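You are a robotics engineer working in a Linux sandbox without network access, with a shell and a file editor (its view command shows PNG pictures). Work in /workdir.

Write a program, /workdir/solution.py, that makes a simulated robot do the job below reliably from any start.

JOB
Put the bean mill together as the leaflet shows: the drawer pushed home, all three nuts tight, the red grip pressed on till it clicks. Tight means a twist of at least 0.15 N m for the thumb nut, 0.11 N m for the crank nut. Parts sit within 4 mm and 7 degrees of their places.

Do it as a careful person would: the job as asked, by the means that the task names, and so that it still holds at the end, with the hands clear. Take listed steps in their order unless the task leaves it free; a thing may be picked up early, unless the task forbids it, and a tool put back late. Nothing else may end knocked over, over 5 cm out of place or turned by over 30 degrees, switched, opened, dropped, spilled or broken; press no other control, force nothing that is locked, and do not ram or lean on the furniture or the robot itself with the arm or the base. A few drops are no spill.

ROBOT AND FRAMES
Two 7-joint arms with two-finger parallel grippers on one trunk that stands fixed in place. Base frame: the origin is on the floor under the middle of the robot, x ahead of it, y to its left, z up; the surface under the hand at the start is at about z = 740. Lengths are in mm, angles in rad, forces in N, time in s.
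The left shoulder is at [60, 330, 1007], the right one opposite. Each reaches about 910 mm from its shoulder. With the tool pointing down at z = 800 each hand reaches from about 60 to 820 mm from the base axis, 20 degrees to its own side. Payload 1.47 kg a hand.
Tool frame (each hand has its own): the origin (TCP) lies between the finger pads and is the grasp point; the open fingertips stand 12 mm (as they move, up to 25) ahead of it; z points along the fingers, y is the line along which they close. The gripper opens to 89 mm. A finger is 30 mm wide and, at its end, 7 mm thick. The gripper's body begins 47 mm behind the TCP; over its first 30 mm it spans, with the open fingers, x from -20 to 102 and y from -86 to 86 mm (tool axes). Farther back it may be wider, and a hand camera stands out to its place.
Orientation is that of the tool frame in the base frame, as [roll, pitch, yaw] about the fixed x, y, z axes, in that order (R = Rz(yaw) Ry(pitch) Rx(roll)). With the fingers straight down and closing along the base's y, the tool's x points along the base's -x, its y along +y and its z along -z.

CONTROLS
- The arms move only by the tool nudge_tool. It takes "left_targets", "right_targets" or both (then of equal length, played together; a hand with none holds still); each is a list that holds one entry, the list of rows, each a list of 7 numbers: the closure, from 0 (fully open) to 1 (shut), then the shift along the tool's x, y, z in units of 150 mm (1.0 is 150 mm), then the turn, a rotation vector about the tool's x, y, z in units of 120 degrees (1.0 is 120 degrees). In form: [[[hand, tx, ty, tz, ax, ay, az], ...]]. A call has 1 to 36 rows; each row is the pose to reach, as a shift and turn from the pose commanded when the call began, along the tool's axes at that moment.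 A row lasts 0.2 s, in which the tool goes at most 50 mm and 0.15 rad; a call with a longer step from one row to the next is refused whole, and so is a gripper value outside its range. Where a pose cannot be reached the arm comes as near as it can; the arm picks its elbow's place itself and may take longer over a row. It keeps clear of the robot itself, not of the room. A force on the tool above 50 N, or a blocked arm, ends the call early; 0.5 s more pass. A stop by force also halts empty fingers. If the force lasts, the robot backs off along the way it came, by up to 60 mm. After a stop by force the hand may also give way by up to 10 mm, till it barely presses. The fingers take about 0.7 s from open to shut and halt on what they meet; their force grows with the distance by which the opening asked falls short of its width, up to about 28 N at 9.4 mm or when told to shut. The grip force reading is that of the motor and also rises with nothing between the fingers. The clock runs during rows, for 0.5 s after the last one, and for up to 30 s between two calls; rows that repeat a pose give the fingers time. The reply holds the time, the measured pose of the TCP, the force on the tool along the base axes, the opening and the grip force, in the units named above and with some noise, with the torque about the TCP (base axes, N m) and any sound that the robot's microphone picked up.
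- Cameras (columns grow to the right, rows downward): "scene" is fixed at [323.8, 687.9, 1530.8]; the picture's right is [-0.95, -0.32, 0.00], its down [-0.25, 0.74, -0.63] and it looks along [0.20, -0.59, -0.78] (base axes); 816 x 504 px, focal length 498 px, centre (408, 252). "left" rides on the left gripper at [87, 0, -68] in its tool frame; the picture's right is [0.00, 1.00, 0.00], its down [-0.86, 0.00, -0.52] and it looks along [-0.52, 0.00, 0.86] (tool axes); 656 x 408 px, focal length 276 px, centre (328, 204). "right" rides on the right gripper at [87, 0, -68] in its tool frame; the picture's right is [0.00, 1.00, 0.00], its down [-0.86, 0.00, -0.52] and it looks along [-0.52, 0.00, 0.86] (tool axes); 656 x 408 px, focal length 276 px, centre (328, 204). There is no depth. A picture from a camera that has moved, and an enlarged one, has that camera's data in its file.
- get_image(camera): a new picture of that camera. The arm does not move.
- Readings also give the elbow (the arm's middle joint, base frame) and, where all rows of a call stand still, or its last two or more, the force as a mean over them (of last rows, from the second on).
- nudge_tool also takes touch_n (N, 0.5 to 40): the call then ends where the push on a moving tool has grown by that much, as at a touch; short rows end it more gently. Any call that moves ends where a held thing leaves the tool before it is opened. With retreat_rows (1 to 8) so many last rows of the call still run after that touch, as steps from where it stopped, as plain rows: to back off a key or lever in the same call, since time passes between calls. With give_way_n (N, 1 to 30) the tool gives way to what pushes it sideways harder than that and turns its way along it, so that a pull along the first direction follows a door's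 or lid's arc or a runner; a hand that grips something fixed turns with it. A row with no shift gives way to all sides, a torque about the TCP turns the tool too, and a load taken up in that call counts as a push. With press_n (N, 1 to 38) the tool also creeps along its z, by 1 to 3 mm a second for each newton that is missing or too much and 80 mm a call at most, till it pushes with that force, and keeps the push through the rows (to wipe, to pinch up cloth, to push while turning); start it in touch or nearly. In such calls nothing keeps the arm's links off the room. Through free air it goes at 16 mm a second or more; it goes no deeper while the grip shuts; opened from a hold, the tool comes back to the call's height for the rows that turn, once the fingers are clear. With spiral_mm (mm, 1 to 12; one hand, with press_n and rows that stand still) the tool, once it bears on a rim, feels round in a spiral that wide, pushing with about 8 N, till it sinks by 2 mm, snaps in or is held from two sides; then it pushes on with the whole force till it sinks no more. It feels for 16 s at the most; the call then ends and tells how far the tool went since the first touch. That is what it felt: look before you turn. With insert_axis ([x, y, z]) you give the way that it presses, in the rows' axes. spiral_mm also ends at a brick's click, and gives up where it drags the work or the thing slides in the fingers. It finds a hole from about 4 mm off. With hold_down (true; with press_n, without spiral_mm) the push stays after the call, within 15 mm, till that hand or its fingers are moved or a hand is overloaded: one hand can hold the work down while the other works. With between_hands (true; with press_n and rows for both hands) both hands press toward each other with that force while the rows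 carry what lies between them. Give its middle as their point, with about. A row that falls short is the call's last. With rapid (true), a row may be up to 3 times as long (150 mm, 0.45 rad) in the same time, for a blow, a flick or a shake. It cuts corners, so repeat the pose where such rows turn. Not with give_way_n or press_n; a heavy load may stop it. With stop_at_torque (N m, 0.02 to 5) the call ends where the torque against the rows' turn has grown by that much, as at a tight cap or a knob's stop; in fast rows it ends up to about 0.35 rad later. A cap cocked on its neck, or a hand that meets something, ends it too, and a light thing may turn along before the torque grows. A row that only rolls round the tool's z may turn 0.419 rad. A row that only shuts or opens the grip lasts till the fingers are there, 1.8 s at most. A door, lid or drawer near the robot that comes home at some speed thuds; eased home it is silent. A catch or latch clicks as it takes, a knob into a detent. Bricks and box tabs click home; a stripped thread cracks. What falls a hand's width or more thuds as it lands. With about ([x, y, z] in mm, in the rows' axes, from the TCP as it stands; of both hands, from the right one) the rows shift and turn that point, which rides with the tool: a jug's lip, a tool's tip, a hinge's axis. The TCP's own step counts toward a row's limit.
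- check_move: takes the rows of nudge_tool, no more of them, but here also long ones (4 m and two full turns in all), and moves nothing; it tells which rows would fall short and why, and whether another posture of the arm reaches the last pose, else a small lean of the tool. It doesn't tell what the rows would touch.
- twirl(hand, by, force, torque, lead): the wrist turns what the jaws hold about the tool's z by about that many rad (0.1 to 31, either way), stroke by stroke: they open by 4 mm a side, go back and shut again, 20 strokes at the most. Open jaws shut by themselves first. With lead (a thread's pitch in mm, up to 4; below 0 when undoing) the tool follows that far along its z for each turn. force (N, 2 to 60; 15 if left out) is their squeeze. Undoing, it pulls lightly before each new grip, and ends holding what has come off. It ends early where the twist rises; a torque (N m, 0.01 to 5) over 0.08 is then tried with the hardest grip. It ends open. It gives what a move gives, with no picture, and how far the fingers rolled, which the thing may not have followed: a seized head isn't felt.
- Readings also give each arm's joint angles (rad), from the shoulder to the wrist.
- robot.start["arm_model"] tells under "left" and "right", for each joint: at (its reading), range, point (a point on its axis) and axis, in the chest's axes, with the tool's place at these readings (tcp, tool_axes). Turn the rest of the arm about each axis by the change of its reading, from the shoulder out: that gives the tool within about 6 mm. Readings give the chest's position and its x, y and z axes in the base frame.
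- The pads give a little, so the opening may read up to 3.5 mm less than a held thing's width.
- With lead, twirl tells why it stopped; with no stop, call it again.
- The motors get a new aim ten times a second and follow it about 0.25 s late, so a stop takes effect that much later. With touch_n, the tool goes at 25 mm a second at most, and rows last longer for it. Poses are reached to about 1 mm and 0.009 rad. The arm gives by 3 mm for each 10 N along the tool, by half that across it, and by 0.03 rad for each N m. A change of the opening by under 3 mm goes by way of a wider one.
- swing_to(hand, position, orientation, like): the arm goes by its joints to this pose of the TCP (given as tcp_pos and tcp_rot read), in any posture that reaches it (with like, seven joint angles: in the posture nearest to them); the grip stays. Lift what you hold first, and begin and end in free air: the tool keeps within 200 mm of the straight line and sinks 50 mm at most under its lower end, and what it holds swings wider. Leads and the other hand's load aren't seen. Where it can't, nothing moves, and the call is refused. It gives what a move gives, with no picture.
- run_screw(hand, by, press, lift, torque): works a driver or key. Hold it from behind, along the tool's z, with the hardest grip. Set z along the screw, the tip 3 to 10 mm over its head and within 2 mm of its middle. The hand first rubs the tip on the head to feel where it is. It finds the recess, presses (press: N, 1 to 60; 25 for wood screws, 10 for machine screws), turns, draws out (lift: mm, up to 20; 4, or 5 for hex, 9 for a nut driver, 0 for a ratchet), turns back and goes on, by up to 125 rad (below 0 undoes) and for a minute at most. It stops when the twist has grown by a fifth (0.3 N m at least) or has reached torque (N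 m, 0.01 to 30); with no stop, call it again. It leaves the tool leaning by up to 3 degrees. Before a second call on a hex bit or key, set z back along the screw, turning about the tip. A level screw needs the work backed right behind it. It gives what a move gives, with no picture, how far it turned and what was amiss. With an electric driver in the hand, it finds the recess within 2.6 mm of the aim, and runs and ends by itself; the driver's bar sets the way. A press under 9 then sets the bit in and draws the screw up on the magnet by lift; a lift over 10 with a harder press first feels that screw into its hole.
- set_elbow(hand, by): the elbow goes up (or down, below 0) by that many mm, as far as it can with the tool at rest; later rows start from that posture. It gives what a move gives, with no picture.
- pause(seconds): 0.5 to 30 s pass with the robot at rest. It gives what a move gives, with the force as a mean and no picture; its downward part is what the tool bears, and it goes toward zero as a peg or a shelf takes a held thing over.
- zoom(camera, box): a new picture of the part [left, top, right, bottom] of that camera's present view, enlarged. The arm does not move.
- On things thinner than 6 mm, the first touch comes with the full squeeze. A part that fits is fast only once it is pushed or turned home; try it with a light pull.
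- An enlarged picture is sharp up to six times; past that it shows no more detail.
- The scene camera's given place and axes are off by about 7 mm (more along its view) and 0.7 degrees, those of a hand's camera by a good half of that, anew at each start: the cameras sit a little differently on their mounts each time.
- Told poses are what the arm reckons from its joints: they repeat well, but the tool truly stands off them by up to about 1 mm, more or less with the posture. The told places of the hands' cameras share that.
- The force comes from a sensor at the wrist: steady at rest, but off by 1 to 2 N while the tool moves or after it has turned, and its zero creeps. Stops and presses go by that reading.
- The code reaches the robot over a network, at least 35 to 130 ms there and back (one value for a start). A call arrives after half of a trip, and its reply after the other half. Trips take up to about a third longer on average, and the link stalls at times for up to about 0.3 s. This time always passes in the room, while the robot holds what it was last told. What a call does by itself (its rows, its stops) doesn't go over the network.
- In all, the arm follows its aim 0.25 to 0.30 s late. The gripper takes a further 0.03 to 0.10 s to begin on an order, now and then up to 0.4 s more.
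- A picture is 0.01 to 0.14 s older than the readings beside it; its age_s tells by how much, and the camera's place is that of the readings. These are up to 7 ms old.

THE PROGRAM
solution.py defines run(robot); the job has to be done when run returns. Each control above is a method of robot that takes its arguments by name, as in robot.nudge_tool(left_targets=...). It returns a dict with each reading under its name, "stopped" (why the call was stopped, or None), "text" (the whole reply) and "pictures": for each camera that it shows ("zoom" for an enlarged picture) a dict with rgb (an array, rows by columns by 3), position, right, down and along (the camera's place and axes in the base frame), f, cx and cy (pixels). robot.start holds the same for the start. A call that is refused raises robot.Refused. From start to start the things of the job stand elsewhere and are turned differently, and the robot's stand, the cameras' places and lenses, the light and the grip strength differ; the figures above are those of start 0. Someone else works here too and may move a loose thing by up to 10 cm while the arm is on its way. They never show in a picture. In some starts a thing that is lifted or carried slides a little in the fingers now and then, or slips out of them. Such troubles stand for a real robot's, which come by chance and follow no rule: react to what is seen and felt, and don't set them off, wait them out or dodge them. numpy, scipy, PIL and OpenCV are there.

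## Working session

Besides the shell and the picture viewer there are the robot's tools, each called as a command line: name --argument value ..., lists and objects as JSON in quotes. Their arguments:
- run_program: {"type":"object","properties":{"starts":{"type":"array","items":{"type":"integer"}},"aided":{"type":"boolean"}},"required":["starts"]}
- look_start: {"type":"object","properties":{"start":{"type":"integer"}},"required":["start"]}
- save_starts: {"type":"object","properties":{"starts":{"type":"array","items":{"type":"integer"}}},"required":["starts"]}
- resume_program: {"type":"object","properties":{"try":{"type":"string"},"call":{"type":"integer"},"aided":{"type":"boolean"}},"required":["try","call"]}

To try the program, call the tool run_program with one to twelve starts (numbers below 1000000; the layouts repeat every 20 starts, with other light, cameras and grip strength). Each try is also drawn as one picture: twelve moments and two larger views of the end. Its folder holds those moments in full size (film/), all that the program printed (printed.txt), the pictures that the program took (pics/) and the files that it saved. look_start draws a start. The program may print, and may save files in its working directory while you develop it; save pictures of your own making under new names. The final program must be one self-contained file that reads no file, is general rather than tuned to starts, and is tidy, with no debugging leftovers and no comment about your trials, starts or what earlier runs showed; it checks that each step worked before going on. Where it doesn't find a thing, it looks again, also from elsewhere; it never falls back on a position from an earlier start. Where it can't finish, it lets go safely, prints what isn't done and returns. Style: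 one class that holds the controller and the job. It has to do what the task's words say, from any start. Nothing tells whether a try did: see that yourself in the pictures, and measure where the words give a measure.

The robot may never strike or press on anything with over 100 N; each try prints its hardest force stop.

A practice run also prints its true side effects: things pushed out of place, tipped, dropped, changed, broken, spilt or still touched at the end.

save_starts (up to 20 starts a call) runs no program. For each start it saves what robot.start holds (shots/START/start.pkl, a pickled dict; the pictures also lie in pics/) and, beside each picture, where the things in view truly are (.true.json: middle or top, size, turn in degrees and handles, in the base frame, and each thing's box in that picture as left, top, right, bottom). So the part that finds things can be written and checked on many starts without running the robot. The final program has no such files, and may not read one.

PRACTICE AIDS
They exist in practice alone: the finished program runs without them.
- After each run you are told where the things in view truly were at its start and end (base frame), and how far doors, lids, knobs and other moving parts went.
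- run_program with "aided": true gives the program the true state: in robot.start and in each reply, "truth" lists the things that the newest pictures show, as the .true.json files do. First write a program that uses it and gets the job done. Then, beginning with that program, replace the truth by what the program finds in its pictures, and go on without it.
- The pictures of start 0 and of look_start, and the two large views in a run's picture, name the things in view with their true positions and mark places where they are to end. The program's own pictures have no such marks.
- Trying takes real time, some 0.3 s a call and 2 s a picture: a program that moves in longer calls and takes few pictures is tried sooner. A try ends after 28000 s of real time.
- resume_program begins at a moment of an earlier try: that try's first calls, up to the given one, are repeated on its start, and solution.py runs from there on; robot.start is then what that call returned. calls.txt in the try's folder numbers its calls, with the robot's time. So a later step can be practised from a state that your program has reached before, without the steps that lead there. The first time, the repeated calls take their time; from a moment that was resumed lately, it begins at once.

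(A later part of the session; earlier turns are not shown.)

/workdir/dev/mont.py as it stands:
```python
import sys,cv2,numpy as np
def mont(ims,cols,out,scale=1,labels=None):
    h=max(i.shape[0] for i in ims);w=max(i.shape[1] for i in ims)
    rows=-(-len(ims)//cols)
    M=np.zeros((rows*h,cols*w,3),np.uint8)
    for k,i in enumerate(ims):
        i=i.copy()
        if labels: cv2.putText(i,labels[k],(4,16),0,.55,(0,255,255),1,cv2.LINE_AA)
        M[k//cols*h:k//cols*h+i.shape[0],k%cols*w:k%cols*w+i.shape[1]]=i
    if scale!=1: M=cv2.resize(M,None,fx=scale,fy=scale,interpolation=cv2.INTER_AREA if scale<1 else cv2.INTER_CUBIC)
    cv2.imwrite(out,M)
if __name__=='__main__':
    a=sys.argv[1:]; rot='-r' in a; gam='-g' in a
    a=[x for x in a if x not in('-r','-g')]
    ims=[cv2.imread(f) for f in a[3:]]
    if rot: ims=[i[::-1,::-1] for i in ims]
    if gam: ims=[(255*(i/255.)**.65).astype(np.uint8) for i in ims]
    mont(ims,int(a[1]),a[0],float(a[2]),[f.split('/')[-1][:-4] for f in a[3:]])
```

```bash
cd /workdir; ls runs/017_start52; cat dev/lib.py
```

```text
calls.txt
film
film.png
log.pkl
log.txt
pics
printed.txt
solution.py
state109.pkl
state130.pkl
state150.pkl
state222.pkl
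state284.pkl
state39.pkl
state59.pkl
state67.pkl
state88.pkl
import glob,sys,pickle,time,json
sys.path.insert(0,'/workdir/dev')
for _f in sorted(glob.glob('/workdir/src/[a-y]_*.py')):
    pass
exec(compile(''.join(open(f).read() for f in sorted(glob.glob('/workdir/src/[a-y]_*.py'))),'/workdir/solution.py','exec'))
from mont import mont
np.set_printoptions(suppress=True,linewidth=200,precision=2)
def corr(x): return at(*x[:3])@turn(*x[3:6])
def rgb_of(v):
    M=np.array([[1/3,1,.5],[1/3,-1,.5],[1/3,0,-1]])
    return np.clip(np.exp(v.channels@np.linalg.inv(M))-12,0,255)
def draw(v,things,others=(),crop=None,gam=.6):
    im=(255*(rgb_of(v)[...,::-1]/255.)**gam).astype(np.uint8).copy();P=[]
    for form,pose in things:
        for _,(p,t) in sighted(form,pose,[v]): P.append(project(v,carry(pose,p)))
    P=np.vstack(P) if P else np.zeros((0,2))
    if crop and len(P):
        c=(P.min(0)+P.max(0))/2;s=crop/((P.max(0)-P.min(0)).max()*1.2+10)
        A=np.array([[s,0,crop/2-s*c[0]],[0,s,crop/2-s*c[1]]]);im=cv2.warpAffine(im,A,(crop,crop),flags=cv2.INTER_CUBIC);P=P*s+A[:,2]
    elif crop: im=cv2.resize(im,(crop,crop*408//656))
    for u,w in P: cv2.circle(im,(int(u*16),int(w*16)),14,(255,0,255),-1,cv2.LINE_AA,4)
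    return im[::-1,::-1].copy()
def show(p): return f"{p[:3,3].round(2)} yaw {np.degrees(yaw_of(p)):.1f} lean {np.degrees(lean_of(p)):.1f}"
NAMES={'mill stand':('stand',(0,10)),'meal drawer':('drawer',(0,9.5)),'bearing bush':('bush',(0,0)),'mill spindle':('spindle',(0,0)),'cone burr':('cone burr',(0,0)),'ring burr':('ring burr',(0,0)),'feed auger':('auger',(0,0)),'bean hopper':('hopper',(0,0)),'bearing bridge':('bridge',(0,0)),'mill crank':('crank',(-37,0)),'thumb nut':('thumb nut',(0,0)),'crank nut':('crank nut',(0,0)),'crank grip':('grip',(0,0)),'spindle block':('block',(-24,0))}
def true_pose(t):
    n,o=NAMES[t['name']];return n,at(*t['centre'][:2],t['foot_top_z'][0],np.radians(t['yaw']))@at(*o)
def load_pic(run,n):
    f=glob.glob(f'{run}/pics/{n:03d}_*.png')[0];p=json.load(open(f[:-4]+'.json'));p['rgb']=cv2.imread(f)[...,::-1];return p
def load_log(run):
    log,truth=pickle.load(open(run+'/log.pkl','rb'))
    F=[f for f in sorted(glob.glob(run+'/pics/*.png')) if '/000_' not in f]
    assert len(F)==len(log),(len(F),len(log))
    for e,f in zip(log,F): e['n']=int(f.split('/')[-1][:3])
    return log,truth
exec(open('/workdir/dev/devtail.py').read().split('LOG=[]')[0])
def load_run(run):
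    views,fits,truth=pickle.load(open(run+'/log.pkl','rb'))[:3]
    F=[f for f in sorted(glob.glob(run+'/pics/*.png'),key=lambda f:int(f.split('/')[-1].split('_')[0])) if '/000_' not in f]
    import re
    g=re.search(r'RESUME_N= (\d+)',open(run+'/solution.py').read())
    if g: F=[f for f in F if int(f.split('/')[-1].split('_')[0])>int(g[1])]
    if views and 'call' not in views[0] and g:
        P=[np.array(json.load(open(f[:-4]+'.json'))['position']) for f in F]
        k=min(range(-15,16),key=lambda k:sum(length(P[e['number']-1+k]-carry(e['tool'],(87,0,-68)))>12 if 0<=e['number']-1+k<len(F) else 1 for e in views))
        F=F[k:] if k>=0 else [None]*-k+F
    def view(e):
        f=glob.glob(f"{run}/pics/{e['call']:03d}_*.png")[0] if 'call' in e else F[e['number']-1];p=json.load(open(f[:-4]+'.json'));p['rgb']=cv2.imread(f)[...,::-1]
        v=make_view(p,e['correction']);v.tool=e['tool'];v.hand=e['hand'];v.number=e['number']
        v.covers=[body(finger_shape(e['width']),e['tool'])]+[body(SHAPES[n],q) for n,q in e['things'] if n in SHAPES];return v
    return {e['number']:e for e in views},view,fits,truth
```

```bash
cd /workdir && awk '/=== STEP 10/,0' runs/017_start52/log.txt | cut -c1-220 | head -40
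```

```text
=== STEP 10 stack hopper real 560
 plan hopper left cost 4.1 tilt -0.55
  #223 t347 travel l [594.6 383.1 859.8] w18.0 F[ 0.4  0.3 -0.1] J[ 0.   0.4  0.1  1.9 -0.7  1.  -1.1] e1257   
 fit hopper in take_hold pics [73] ok 0.45 moved [-3.  -2.2  0. ] [0. 0. 0.] -> [636.2 388.  740. ] yaw 0.0 lean 0.0 ERR [-0.8 -1.   0. ] yaw 0 truetilt 0
  #225 t348 take_hold l [590.7 381.  833.3] w18.0 F[ 0.1  0.2 -0.2]   
  #226 t349 take_hold l [590.7 381.4 812.3] w18.0 F[ 0.5 -0.1  0. ] touch_n=6  
  #227 t351 open_to l [590.8 381.  812.2] w5.5 F[ 0.3 -0.1 -0.1]   
!! Trouble: the fingers did not close on the hopper.
  #228 t352 recover r [ 351.6 -441.  1088.3] w18.7 F[-0.3 -0.1 -0.1]   
  #229 t353 open_to l [590.8 381.  812.3] w14.9 F[ 0.3 -0.2  0.1]   
  #230 t354 recover l [590.6 381.2 834.3] w14.9 F[ 0.1 -0.1 -0.2]   
  #231 t359 travel l [ 340.7  289.5 1084.1] w88.8 F[ 0.1  0.2 -0.1] J[-0.  -0.8  0.1  2.4  0.1  1.4  0.1] e1256   
  #233 t361 travel l [ 470.7  289.5 1085.9] w88.8 F[0.  0.2 0.1] J[-0.1 -0.6  0.1  2.4  0.1  0.9  0.1] e1281   
  #235 t364 travel l [ 607.4  290.4 1084.7] w88.8 F[0.  0.4 0.1] J[-0.1 -0.2  0.2  2.1 -0.   0.6  0.1] e1305   
 fit hopper in <genexpr> pics [74, 75, 76] ok 0.60 moved [1.1 0.3 0. ] [0. 0. 0.] -> [637.3 388.3 740. ] yaw 0.0 lean 0.0 ERR [2.3 0.3 0. ] yaw 0 truetilt 0
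 plan hopper left cost 4.1 tilt -0.55
  #237 t371 travel l [591.6 381.5 859.9] w17.5 F[-0.1 -0.1 -0.1] J[-0.1  0.4  0.2  1.9 -0.7  1.1 -1. ] e1257   
 fit hopper in take_hold pics [77] ok 0.46 moved [-3.  -1.8  0. ] [0. 0. 0.] -> [634.3 386.6 740. ] yaw 0.0 lean 0.0 ERR [-0.7 -1.4  0. ] yaw 0 truetilt 0
  #239 t372 take_hold l [589.6 379.9 833.8] w17.5 F[ 0.3 -0.1  0. ]   
  #240 t373 take_hold l [588.6 379.2 811.8] w17.5 F[0.1 0.3 0. ] touch_n=6  
  #241 t374 open_to l [588.5 379.3 811.9] w6.0 F[-0.4  0.3  0.3]   
!! Trouble: the fingers did not close on the hopper.
  #242 t375 recover r [ 351.6 -440.9 1097.7] w18.7 F[0.1 0.  0. ]   
  #243 t376 open_to l [589.4 379.5 811.7] w16.1 F[ 0.   0.1 -0.1]   
  #244 t378 recover l [588.9 379.7 834.2] w16.1 F[ 0.2 -0.3 -0.3]   
  #245 t382 travel l [ 342.3  288.2 1085.6] w88.8 F[-0.4  0.   0.1] J[-0.2 -0.8  0.2  2.3  0.1  1.5 -0. ] e1255   
  #247 t385 travel l [ 470.6  290.9 1085.2] w88.8 F[-0.2  0.2  0.2] J[-0.2 -0.6  0.2  2.4  0.1  0.9 -0. ] e1279   
  #249 t387 travel l [ 607.4  290.5 1085.1] w88.8 F[-0.2  0.2  0.1] J[-0.2 -0.2  0.3  2.1  0.   0.6  0.1] e1304   
 fit hopper in <genexpr> pics [78, 79, 80] ok 0.61 moved [0.8 0.2 0. ] [0. 0. 0.] -> [635.1 386.8 740. ] yaw 0.0 lean 0.0 ERR [2.1 0.8 0. ] yaw -0 truetilt 0
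 plan hopper left cost 4.1 tilt -0.55
  #251 t395 travel l [589.8 378.4 859.1] w17.5 F[ 0.5 -0.2  0.2] J[-0.2  0.4  0.4  1.9 -0.8  1.1 -1. ] e1256   
 fit hopper in take_hold pics [81] ok 0.44 moved [-1.7 -1.1  0. ] [0. 0. 0.] -> [633.4 385.7 740. ] yaw 0.0 lean 0.0 ERR [ 0.4 -0.3  0. ] yaw -0 truetilt 0
  #253 t396 take_hold l [587.5 379.9 833. ] w17.5 F[-0.1 -0.2  0.2]   
  #254 t397 take_hold l [588.2 378.3 812.5] w17.5 F[ 0.2 -0.2 -0.2] touch_n=6  
  #255 t399 open_to l [588.1 378.4 812.5] w5.5 F[-0.5  0.3  0. ]   
!! Trouble: the fingers did not close on the hopper.
  #256 t400 recover r [ 351.7 -441.4 1107.6] w18.7 F[-0.5 -0.1 -0.4]   
  #257 t401 open_to l [588.5 378.4 812.6] w14.9 F[0.  0.  0.1]   
  #258 t402 recover l [588.4 378.6 835.4] w14.9 F[ 0.1 -0.2 -0.4]   
  #259 t404 travel r [ 350.1 -439.5 1080.1] w18.7 F[-0.1 -0.3 -0.3] J[-0.8 -0.6  0.3  2.2  0.2  1.5 -0.6] e1277   
```

```bash
cd /workdir && awk '/=== STEP 2/,/=== STEP 10/' runs/017_start52/log.txt | grep -v ' travel ' | cut -c1-200 | sed 's/  */ /g' | head -220
```

```text
=== STEP 2 clear_drawer_way real 142
SAVED 39
=== STEP 3 put_in_drawer real 142
 plan drawer left cost 1.0 tilt -0.00
 fit drawer in take_hold pics [23] ok 0.57 moved [-2.9 -0.9 0. ] [0. 0. 0.] -> [393.4 272.7 740. ] yaw -167.1 lean 0.0 ERR [-0.7 -0. -0.5] yaw -0 truetilt 0
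 #43 t91 take_hold l [388.7 295.8 795.7] w70.1 F[-0.3 -0.2 0.6] 
 #44 t92 take_hold l [387.4 296.5 774.5] w70.1 F[-0.2 0.1 0. ] touch_n=6 
 #45 t94 open_to l [387.8 296.6 774.8] w55.9 F[-0.1 0.1 -0.1] 
 fit drawer in look_at_load pics [24] ok 0.46 moved [-0.5 -0.3 0.5] [-0.1 -0.1 0.2] -> [392.9 272.5 740.5] yaw -167.0 lean 0.1 ERR [-0.3 -0.3 -0. ] yaw 0 truetilt 0
 #47 t95 pick_up l [387.7 296.1 804.3] w55.9 F[ 0. -0.1 -0.9] 
 fit stand in measure_stand pics [25] ok 0.67 moved [-1.5 -0.6 -0. ] [ 0. 0. -0.] -> [458.8 54.5 740. ] yaw -82.7 lean 0.0 ERR [-0.2 0.2 -0. ] yaw 0 truetilt 0
 fit drawer in look_at_load pics [26] ok 0.41 moved [-0.1 -0.1 -0.1] [ 0. 0.1 -0. ] -> [363.6 42.3 814.5] yaw -83.1 lean 0.4 ERR [ 0.2 -0.8 0. ] yaw -0 truetilt 0
 #51 t103 put_in_drawer l [338.1 39.7 792.8] w55.9 F[-0.1 0.1 -0.2] touch_n=5 
 #52 t104 hover l [340.4 40.6 790.4] w55.9 F[ 0. 0.2 -0.4] 
 #53 t105 settle l [339.4 40.2 791.2] w55.9 F[ 0. 0. -0.4] 
 #54 t106 settle l [340.1 39.2 790.9] w55.9 F[ 0.1 -0.2 -0.6] 
 #55 t107 settle l [339.4 40.4 790.9] w55.9 F[ 0.1 0. -0.5] 
 #56 t111 put_in_drawer l [386.2 45.2 790.8] w55.9 F[ 0. 0.3 -0.5] touch_n=4 
 #57 t112 put_in_drawer l [385.6 45.4 789.5] w55.9 F[ 0. -0.2 0.1] touch_n=3 stopped in row 3 (left hand): TOUCH 
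 #58 t113 open_to l [385.6 45.4 789.5] w65.3 F[-0.1 0. 0.1] 
 #59 t114 let_go l [386.2 45.3 834.7] w65.3 F[ 0.1 -0.1 0. ] 
SAVED 59
=== STEP 4 push_drawer_home real 206
 #61 t119 push_drawer_home l [323.5 37.4 791.1] w6.5 F[ 0. -0.2 -0.4] touch_n=6 
 #62 t122 push_drawer_home l [366.8 42.5 790.1] w6.5 F[-0.1 0. -0.1] touch_n=5 
 #63 t125 push_drawer_home l [375.9 43.7 790.9] w6.5 F[-0.7 0. 0.1] touch_n=4 stopped in row 13 (left hand): TOUCH 
 #64 t127 push_drawer_home l [335. 39.1 960.8] w6.5 F[0.2 0. 0.2] 
 #65 t128 open_to l [335.3 38.7 960.4] w88.8 F[ 0.3 -0.1 -0.2] 
 fit stand in measure_stand pics [27] ok 0.71 moved [0.9 0.1 0. ] [ 0. 0. -0.] -> [459.7 54.6 740. ] yaw -82.7 lean 0.0 ERR [ 0.8 0.3 -0. ] yaw 0 truetilt 0
 fit drawer in push_drawer_home pics [27, 28] ok 0.39 moved [0.4 0.4 0. ] [ 0. 0. -0.] -> [453.6 54.2 755. ] yaw -82.7 lean 0.0 ERR [ 1.2 1. -0.5] yaw 0 truetilt 0
SAVED 67
=== STEP 5 stack bush real 223
 plan bush right cost 3.5 tilt -0.00
 fit bush in take_hold pics [29] ok 0.70 moved [0.1 0.1 0. ] [0. 0. 0.] -> [314.5 -28.9 740. ] yaw 0.0 lean 0.0 ERR [1.5 1.1 0.5] yaw 0 truetilt 0
 #71 t142 take_hold r [314.5 -29.1 792. ] w35.5 F[-0.6 -0.3 -1.3] 
 #72 t143 take_hold r [315.1 -28.4 778.6] w35.5 F[0.2 0. 0. ] touch_n=6 
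 #73 t144 open_to r [315. -28.6 778.7] w22.1 F[-0.2 -0.2 0.1] 
 fit bush in look_at_load pics [30] ok 0.58 moved [ 0. -0.5 0.1] [ 0.1 -0.1 0. ] -> [314.6 -29.5 740.1] yaw -0.0 lean 0.1 ERR [ 1.6 0.5 -0.4] yaw 0 truetilt 0
 #75 t146 pick_up r [315.3 -29.2 808.4] w22.1 F[ 0.5 0.1 -0.2] 
 fit stand in measure_stand pics [31] ok 0.58 moved [-0.2 1. 0. ] [0. 0. 0.1] -> [459.5 55.6 740. ] yaw -82.6 lean 0.0 ERR [ 0.6 1.3 -0. ] yaw 0 truetilt 0
 fit stand in aim pics [32, 33] ok 0.60 moved [ 0. -0. -0.3] [0. 0. 0.] -> [459.6 55.6 739.7] yaw -82.6 lean 0.0 ERR [ 0.6 1.3 -0.3] yaw 0 truetilt 0
 fit bush in look_at_load pics [34] ok 0.55 moved [ 0.3 -0.2 0.1] [-0. -0. 0.] -> [460.4 56.3 824.2] yaw 7.1 lean 0.3 ERR [ 1.4 0.3 -0.3] yaw -0 truetilt 1
 #82 t152 hover r [459.8 56. 842.4] w22.1 F[ 0.1 0. -0.4] 
 #83 t153 settle r [459.4 57.1 842.6] w22.1 F[ 0.1 -0.2 -0.6] 
 #84 t154 settle r [459.4 57. 842.6] w22.1 F[ 0.1 0.1 -0.4] 
 #85 t157 lower r [460.4 56.7 828.6] w22.1 F[-0.3 0.3 0.4] touch_n=4 stopped in row 13 (right hand): TOUCH 
 #86 t158 open_to r [460.5 56.3 828.3] w30.7 F[ 0.4 -1.1 -0.6] 
 #87 t160 let_go r [460.1 56.2 865.6] w30.7 F[-0.2 0.2 -0.1] 
 fit bush in check_seated pics [35] ok 0.68 moved [-0.3 0.5 -0.5] [ 0. 0. -0.] -> [459.3 56.1 789.2] yaw 7.4 lean 0.0 ERR [ 0.3 1.1 -0.3] yaw 0 truetilt 0
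SAVED 88
=== STEP 6 stack ring burr real 266
 plan ring burr left cost 2.0 tilt -0.00
 fit ring burr in take_hold pics [36] ok 0.53 moved [-2.3 -0.9 0. ] [0. 0. 0.2] -> [581.8 58.9 740. ] yaw 91.8 lean 0.0 ERR [-0.2 -0.1 0. ] yaw 1 truetilt 0
 #92 t174 take_hold l [581.1 59.7 790.3] w70.1 F[ 0.2 0. -0.2] 
 #93 t175 take_hold l [582.1 59.2 774.2] w70.1 F[-0.2 0.3 0.1] touch_n=6 
 #94 t177 open_to l [582. 59.1 774.2] w55.2 F[-0.3 0.2 0.1] 
 fit ring burr in look_at_load pics [37] ok 0.51 moved [-0.7 -0.1 0. ] [ 0.1 -0. 0.3] -> [581.3 59. 740. ] yaw 92.1 lean 0.1 ERR [-0.7 -0. 0. ] yaw 1 truetilt 0
 #96 t179 pick_up l [581.5 58.7 803.3] w55.2 F[-0.1 0.4 -2.8] 
 fit stand in measure_stand pics [38] ok 0.52 moved [-0.7 -2. 0. ] [ 0. 0. -0.1] -> [458.9 53.6 739.7] yaw -82.7 lean 0.0 ERR [-0. -0.7 -0.3] yaw 0 truetilt 0
 fit stand in aim pics [39, 40] ok 0.55 moved [-0.4 0.3 0.1] [ 0. 0. -0.] -> [458.5 53.9 739.8] yaw -82.8 lean 0.0 ERR [-0.4 -0.4 -0.2] yaw 0 truetilt 0
 fit ring burr in look_at_load pics [41] ok 0.50 moved [ 0.3 0.3 -0. ] [-0.1 -0. -1.6] -> [459.6 52.8 832.5] yaw 95.7 lean 0.3 ERR [-0.4 -0.2 -0.5] yaw -0 truetilt 0
 #103 t187 hover l [458.6 54.3 846.2] w55.2 F[-0.2 0. -2.4] 
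 #104 t188 settle l [458.9 53.1 845. ] w55.2 F[-0.3 0. -2.5] 
 #105 t189 settle l [458.9 53.7 846.1] w55.2 F[-0.4 0.1 -2.6] 
 #106 t191 lower l [459.2 54.8 836.2] w55.2 F[ 0.4 0.1 -2.6] touch_n=4 stopped in row 11 (left hand): TOUCH 
 #107 t193 open_to l [459.2 54.8 836.3] w64.8 F[ 0.2 0.2 -0.1] 
 #108 t194 let_go l [458.7 54.6 869.7] w64.8 F[ 0.1 0.2 -0.5] 
 fit ring burr in check_seated pics [42] ok 0.59 moved [0.4 0.3 0.2] [0. 0. 0.5] -> [458.9 54.2 802. ] yaw 97.7 lean 0.0 ERR [-0.1 -0.8 0. ] yaw -0 truetilt 0
SAVED 109
=== STEP 7 stack spindle real 314
 plan spindle right cost 0.8 tilt -0.00
 fit spindle in take_hold pics [43] ok 0.51 moved [ 0.3 -0.8 0. ] [ 0. 0. -0.4] -> [ 536.9 -120.9 744. ] yaw -86.6 lean 0.0 ERR [0.9 1.1 0.5] yaw -1 truetilt 0
 #113 t205 take_hold r [ 536.9 -120.2 921.9] w24.0 F[-0.6 0.4 0.4] 
 #114 t208 take_hold r [ 536.6 -121.5 856.5] w24.0 F[-0.2 0.2 0.2] touch_n=6 
 #115 t209 open_to r [ 536.6 -121.3 857.7] w10.1 F[-0.2 0.2 0.1] 
 fit spindle in look_at_load pics [44] ok 0.38 moved [-0.2 0.1 -0. ] [0.3 0.1 0.2] -> [ 536.9 -121. 744. ] yaw -86.4 lean 0.3 ERR [1.1 0.7 0.5] yaw -0 truetilt 0
 #117 t211 pick_up r [ 537.4 -121.6 886.9] w10.1 F[-0.2 0. -0.7] 
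 fit stand in measure_stand pics [45] ok 0.57 moved [1.2 2.3 0. ] [0. 0. 0.2] -> [459.8 56.1 739.8] yaw -82.5 lean 0.0 ERR [ 0.9 1.8 -0.2] yaw 0 truetilt 0
 fit stand in aim pics [46, 47] ok 0.57 moved [ 0. -0.5 0.3] [0. 0. 0.1] -> [459.8 55.7 740.1] yaw -82.4 lean 0.0 ERR [0.9 1.4 0.1] yaw 1 truetilt 0
 fit spindle in look_at_load pics [48] ok 0.35 moved [ 0.3 -0.3 0. ] [ 0. -0.1 0.4] -> [460.2 57. 832.9] yaw -82.1 lean 0.3 ERR [1.2 0.6 0.4] yaw -0 truetilt 0
 #124 t218 hover r [458.7 56.1 926.7] w10.1 F[-0.4 0.3 -0.9] 
 #125 t219 settle r [459.1 55.7 926.7] w10.1 F[ 0. 0. -0.7] 
 #126 t220 settle r [458.8 56.6 926.4] w10.1 F[ 0.1 0. -0.8] 
 #127 t224 lower r [459.4 56.8 904.8] w10.1 F[-0.1 -0.1 0.3] touch_n=4 stopped in row 16 (right hand): TOUCH 
 #128 t225 open_to r [459.4 56.8 904.7] w18.7 F[0. 0. 0.2] 
 #129 t226 let_go r [459.6 56.2 950.1] w18.7 F[ 0.2 -0.1 0.2] 
 fit spindle in check_seated pics [49] ok 0.45 moved [-0.1 0.2 0.3] [0. 0. 0.4] -> [459.7 55.9 791.4] yaw -82.0 lean 0.0 ERR [1.7 0.9 0.9] yaw 1 truetilt 0
SAVED 130
=== STEP 8 stack cone burr real 357
 plan cone burr left cost 3.6 tilt -0.55
 fit cone burr in take_hold pics [50] ok 0.62 moved [-3.2 -1.4 0. ] [ 0. 0. -3.1] -> [535.6 290.8 740. ] yaw 56.6 lean 0.0 ERR [-1.4 -0.2 0. ] yaw 1 truetilt 0
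 #134 t238 take_hold l [536.4 283.9 803. ] w35.5 F[ 0.4 -0.1 0.1] 
 #135 t239 take_hold l [536.6 284.1 784.6] w35.5 F[ 0. 0. -0.2] touch_n=6 
 #136 t240 open_to l [536.6 284. 784.7] w22.1 F[0.1 0.1 0.4] 
 fit cone burr in look_at_load pics [51] ok 0.58 moved [-0.6 0.1 0.2] [-0.1 -0. -0.1] -> [534.7 290.9 740.2] yaw 56.4 lean 0.1 ERR [-0.3 -0.1 0.2] yaw 0 truetilt 0
 #138 t242 pick_up l [536.7 283.8 814.4] w22.1 F[ 0.2 -0.1 -1.3] 
 fit stand in measure_stand pics [52] ok 0.50 moved [-0.6 -2.6 0. ] [0. 0. 0.2] -> [459.2 53.1 740.1] yaw -82.2 lean 0.0 ERR [ 0.3 -1.2 0.1] yaw 1 truetilt 0
 fit spindle in measure_spindle pics [53, 54] ok 0.52 moved [-0. 0.2 0. ] [-0.1 -0.3 -0.2] -> [459. 53.6 791.4] yaw -82.0 lean 0.4 ERR [ 0.6 -1.2 0.9] yaw 1 truetilt 0
 fit spindle in measure_spindle pics [53, 54] ok 0.52 moved [ 0. 0.1 -0. ] [ 0. -0. -0.3] -> [459. 53.6 791.4] yaw -82.3 lean 0.4 ERR [ 0.6 -1.2 0.9] yaw 1 truetilt 0
 fit cone burr in look_at_load pics [55] ok 0.61 moved [-0.1 -0.1 0.2] [-0.1 -0.1 -0.1] -> [458.8 52.8 960.1] yaw 97.8 lean 0.1 ERR [-1.1 -0.2 0.1] yaw 1 truetilt 0
 #145 t252 hover l [464.2 50.9 984.4] w22.1 F[-0.1 0. -0.9] 
 #146 t252 settle l [464.4 50.1 983.9] w22.1 F[ 0. 0.1 -0.8] 
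 #147 t260 lower l [465. 50.1 894.7] w22.1 F[-0.3 -0.2 -0.7] touch_n=4 
 #148 t261 open_to l [464.9 50.2 894.4] w31.2 F[-0.2 -0.1 0. ] 
 #149 t263 let_go l [ 464.8 49.2 1007.6] w31.2 F[ 0. -0.1 -0.4] 
 fit cone burr in check_seated pics [56] ok 0.48 moved [-0.1 -0.1 0.3] [ 0. 0. -0.] -> [458.8 53.5 811.4] yaw 97.7 lean 0.0 ERR [ 0.8 -1.5 0.4] yaw -0 truetilt 0
SAVED 150
=== STEP 9 stack auger real 413
 plan auger left cost 3.5 tilt -0.55
 fit auger in take_hold pics [57] ok 0.49 moved [-2.4 -1.7 0. ] [0. 0. 1.1] -> [369.5 381.3 740. ] yaw 42.7 lean 0.0 ERR [-0.5 -0.7 0. ] yaw -1 truetilt 0
 #153 t269 take_hold l [376.5 380.8 806.7] w34.3 F[-0.9 0.1 0.1] 
 #154 t271 take_hold l [376.8 381.1 789. ] w34.3 F[ 0.7 0. -0.1] touch_n=6 
 #155 t272 open_to l [376.8 381.1 789.2] w20.9 F[0.2 0.4 0.5] 
 fit auger in look_at_load pics [58] ok 0.50 moved [-5.2 -0.2 -1.6] [-0.1 -0.2 0.3] -> [364.3 381.2 738.4] yaw 43.0 lean 0.2 ERR [-5.8 0.2 -1.6] yaw -1 truetilt 0
 #157 t273 pick_up l [377.2 381.2 818.5] w20.9 F[ 0.5 0.2 -0.8] 
 fit stand in measure_stand pics [59] ok 0.49 moved [ 0.1 -0.1 0. ] [ 0. 0. -0.1] -> [459.2 53.1 740.1] yaw -82.3 lean 0.0 ERR [ 0.3 -1.3 0.1] yaw 1 truetilt 0
 fit spindle in measure_spindle pics [60, 61] ok 0.49 moved [ 0. -0. -0.] [-0. 0.1 0.1] -> [459.1 53.6 791.4] yaw -82.3 lean 0.3 ERR [ 0.7 -1.3 0.9] yaw 1 truetilt 0
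 fit spindle in measure_spindle pics [60, 61] ok 0.49 moved [ 0. -0. -0.] [-0. -0. 0.1] -> [459.1 53.6 791.3] yaw -82.3 lean 0.3 ERR [ 0.7 -1.3 0.8] yaw 1 truetilt 0
 fit auger in look_at_load pics [62] ok 0.51 moved [-0.2 0.2 0.6] [-0. -0.1 0.3] -> [458.5 53.6 960.9] yaw 7.8 lean 0.2 ERR [-4.5 2.7 -1.1] yaw -0 truetilt 0
 #164 t283 hover l [468.9 46.3 990.4] w20.9 F[ 0.3 -0.1 -0.7] 
 #165 t287 lower l [468.7 46.1 960.9] w20.9 F[ 0.2 -0.2 -0.7] touch_n=4 stopped in row 16 (left hand): TOUCH 
 #166 t288 lower l [468.4 46.5 966.5] w20.9 F[ 0.1 0.1 -0.8] 
 fit auger in look_at_load pics [63] ok 0.53 moved [ 0.5 -0.7 -0.2] [0.2 0.2 0.3] -> [458.6 53.9 916.2] yaw 8.1 lean 0.7 ERR [-3.4 2.7 -0.8] yaw 0 truetilt 2
 #168 t289 hover l [468.2 46. 965.8] w20.9 F[ 0.3 0.1 -0.7] 
 #169 t290 settle l [468.5 47.6 966.2] w20.9 F[ 0. -0.2 -0.8] 
 #170 t291 settle l [468.5 47.4 966.2] w20.9 F[ 0.1 -0.2 -0.8] 
 #171 t292 lower l [467.8 46.2 961.2] w20.9 F[0. 0.1 0. ] touch_n=4 stopped in row 4 (left hand): TOUCH 
 #172 t293 lower l [467.8 46.3 966.3] w20.9 F[ 0. 0.2 -0.8] 
 fit auger in look_at_load pics [64] ok 0.53 moved [0.2 0. 0.1] [ 0. 0.1 -0. ] -> [458.3 53.2 916. ] yaw 7.6 lean 0.0 ERR [-3.7 2.2 -1. ] yaw -0 truetilt 1
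 #174 t294 hover l [468.9 46.8 965.9] w20.9 F[-0.1 0.3 -0.6] 
 #175 t295 settle l [469.2 46.2 965.4] w20.9 F[-0.5 0.2 -0.7] 
 #176 t297 lower l [468.5 45.8 961. ] w20.9 F[-0.1 0.2 0.4] touch_n=4 stopped in row 4 (left hand): TOUCH 
 #177 t298 lower l [468.5 45.9 966.4] w20.9 F[ 0.1 0.1 -1. ] 
 fit auger in look_at_load pics [65] ok 0.54 moved [ 0.4 -0. -0.1] [ 0.1 0.1 -0.1] -> [459.6 52.8 916. ] yaw 7.5 lean 0.2 ERR [-3.5 1.8 -1. ] yaw -1 truetilt 1
 #179 t298 hover l [466.9 47.6 965.7] w20.9 F[ 0. 0.1 -0.7] 
 #180 t299 settle l [466.9 47.3 965.8] w20.9 F[ 0.1 -0.4 -0.7] 
 #181 t300 settle l [466.5 48.7 966.9] w20.9 F[ 0. 0. -0.8] 
 #182 t301 settle l [467. 47.6 965.4] w20.9 F[ 0.1 0.4 -0.7] 
 #183 t303 lower l [465.2 47.1 961. ] w20.9 F[-0.1 0. 0.2] touch_n=4 stopped in row 4 (left hand): TOUCH 
 #184 t304 lower l [465.9 47.8 965.8] w20.9 F[-0.2 -0.2 -0.9] 
 fit auger in look_at_load pics [66] ok 0.54 moved [-0.1 -0.1 0.1] [ 0. -0. -0.1] -> [456.9 54.7 915.5] yaw 7.3 lean 0.3 ERR [-3.1 1.6 -1.5] yaw -1 truetilt 1
 #186 t305 hover l [468.8 47.4 966.9] w20.9 F[-0.3 -0.4 -0.6] 
 #187 t306 settle l [468.3 48.8 965.1] w20.9 F[ 0. -0.4 -0.5] 
 #188 t306 settle l [467.8 47.3 966. ] w20.9 F[-0.1 0. -0.8] 
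 #189 t308 settle l [468.8 47.9 965.7] w20.9 F[-0.3 -0.2 -0.6] 
 #190 t309 lower l [467.6 48.1 960.9] w20.9 F[0. 0.1 0.1] touch_n=4 stopped in row 4 (left hand): TOUCH 
 #191 t310 lower l [467.5 48.2 965.7] w20.9 F[-0.2 -0.1 -0.6] 
 fit auger in look_at_load pics [67] ok 0.52 moved [-0.1 0.2 0.2] [-0. 0. -0.1] -> [457.9 54.4 915.5] yaw 11.4 lean 0.2 ERR [-3.1 1.4 -1.5] yaw -1 truetilt 1
 #193 t311 hover l [467.5 45.8 966.1] w20.9 F[ 0.1 0.2 -1.2] 
 #194 t312 settle l [467.3 47.2 966. ] w20.9 F[ 0.1 0. -0.8] 
 #195 t313 settle l [467.4 46.1 965.6] w20.9 F[ 0.1 0.1 -0.6] 
 #196 t314 lower l [467.2 46.9 961. ] w20.9 F[-0.2 0.2 -0.1] touch_n=4 stopped in row 3 (left hand): TOUCH 
 #197 t315 lower l [467.1 47.1 965.9] w20.9 F[-0.3 0. -1.3] 
 fit auger in look_at_load pics [68] ok 0.54 moved [ 0.1 -0.1 -0. ] [ 0.1 0. -0.1] -> [458.1 54.3 915.8] yaw 3.3 lean 0.5 ERR [-2.8 2.3 -1.2] yaw -1 truetilt 1
 #199 t316 hover l [467. 46.2 966.6] w20.9 F[ 0.1 0. -0.8] 
 #200 t317 settle l [467. 46.2 966.3] w20.9 F[ 0.2 -0.3 -0.9] 
 #201 t318 settle l [466.1 45.7 965.7] w20.9 F[-0.1 0. -0.9] 
 #202 t319 settle l [466.9 46.3 965.6] w20.9 F[ 0. -0.1 -0.6] 
 #203 t320 lower l [467. 46.7 961. ] w20.9 F[-0.2 0.2 0.2] touch_n=4 stopped in row 4 (left hand): TOUCH 
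 #204 t321 lower l [466.8 46.8 966. ] w20.9 F[-0.1 0.3 -1. ] 
 fit auger in look_at_load pics [69] ok 0.52 moved [-0.1 0.1 0.2] [-0. -0. -0.1] -> [457.4 53.5 916. ] yaw 7.7 lean 0.1 ERR [-3.6 2.5 -1. ] yaw -0 truetilt 1
 #206 t322 hover l [468.7 48. 965.8] w20.9 F[-0.3 0. -0.9] 
 #207 t324 lower l [468.5 47.4 961.2] w20.9 F[-0.2 0.4 0.4] touch_n=4 stopped in row 4 (left hand): TOUCH 
 #208 t324 lower l [468.3 48.1 966.2] w20.9 F[ 0.1 0.1 -0.6] 
 fit auger in look_at_load pics [70] ok 0.54 moved [ 0.3 -0.2 -0.3] [ 0.1 0. -0.2] -> [459.5 54.8 915.8] yaw 7.5 lean 0.3 ERR [-3.6 1.7 -1.2] yaw -1 truetilt 1
 #210 t326 hover l [469.1 46. 967. ] w20.9 F[ 0.1 0.2 -0.6] 
 #211 t326 settle l [468.9 46.2 966.8] w20.9 F[ 0.1 0.2 -0.4] 
 #212 t327 settle l [469.4 45.4 965.7] w20.9 F[ 0.1 0.3 -0.5] 
 #213 t329 lower l [469.8 45.7 961.2] w20.9 F[-0.2 -0.2 0.4] touch_n=4 stopped in row 4 (left hand): TOUCH 
 #214 t330 lower l [469.6 45.6 966.8] w20.9 F[ 0.1 0. -1.1] 
 fit auger in look_at_load pics [71] ok 0.53 moved [-0.1 0.1 0. ] [ 0. -0. -0.1] -> [460.3 52. 916.5] yaw 7.9 lean 0.2 ERR [-3.7 2. -0.5] yaw -1 truetilt 1
 #216 t331 hover l [465.4 49.2 966.3] w20.9 F[-0.1 0. -0.9] 
 #217 t332 settle l [465.5 49.3 965.9] w20.9 F[-0.1 0. -0.9] 
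 #218 t333 settle l [465.7 48.4 965.6] w20.9 F[ 0.1 -0.2 -0.8] 
 #219 t338 lower l [466.6 48.9 895.9] w20.9 F[-0.7 -0.2 -0.7] touch_n=4 
 #220 t339 open_to l [467.1 49.2 896.5] w29.3 F[ 0.1 -0.1 0. ] 
 #221 t341 let_go l [ 466.9 48.9 1012.8] w29.3 F[-0.3 0.3 -0.5] 
 fit auger in check_seated pics [72] ok 0.40 moved [-0.1 0.5 -2.4] [ 0. 0. -0.1] -> [458.8 54.1 836.7] yaw 7.6 lean 0.0 ERR [-1.2 0.1 -2.3] yaw -0 truetilt 0
SAVED 222
=== STEP 10 stack hopper real 560
```

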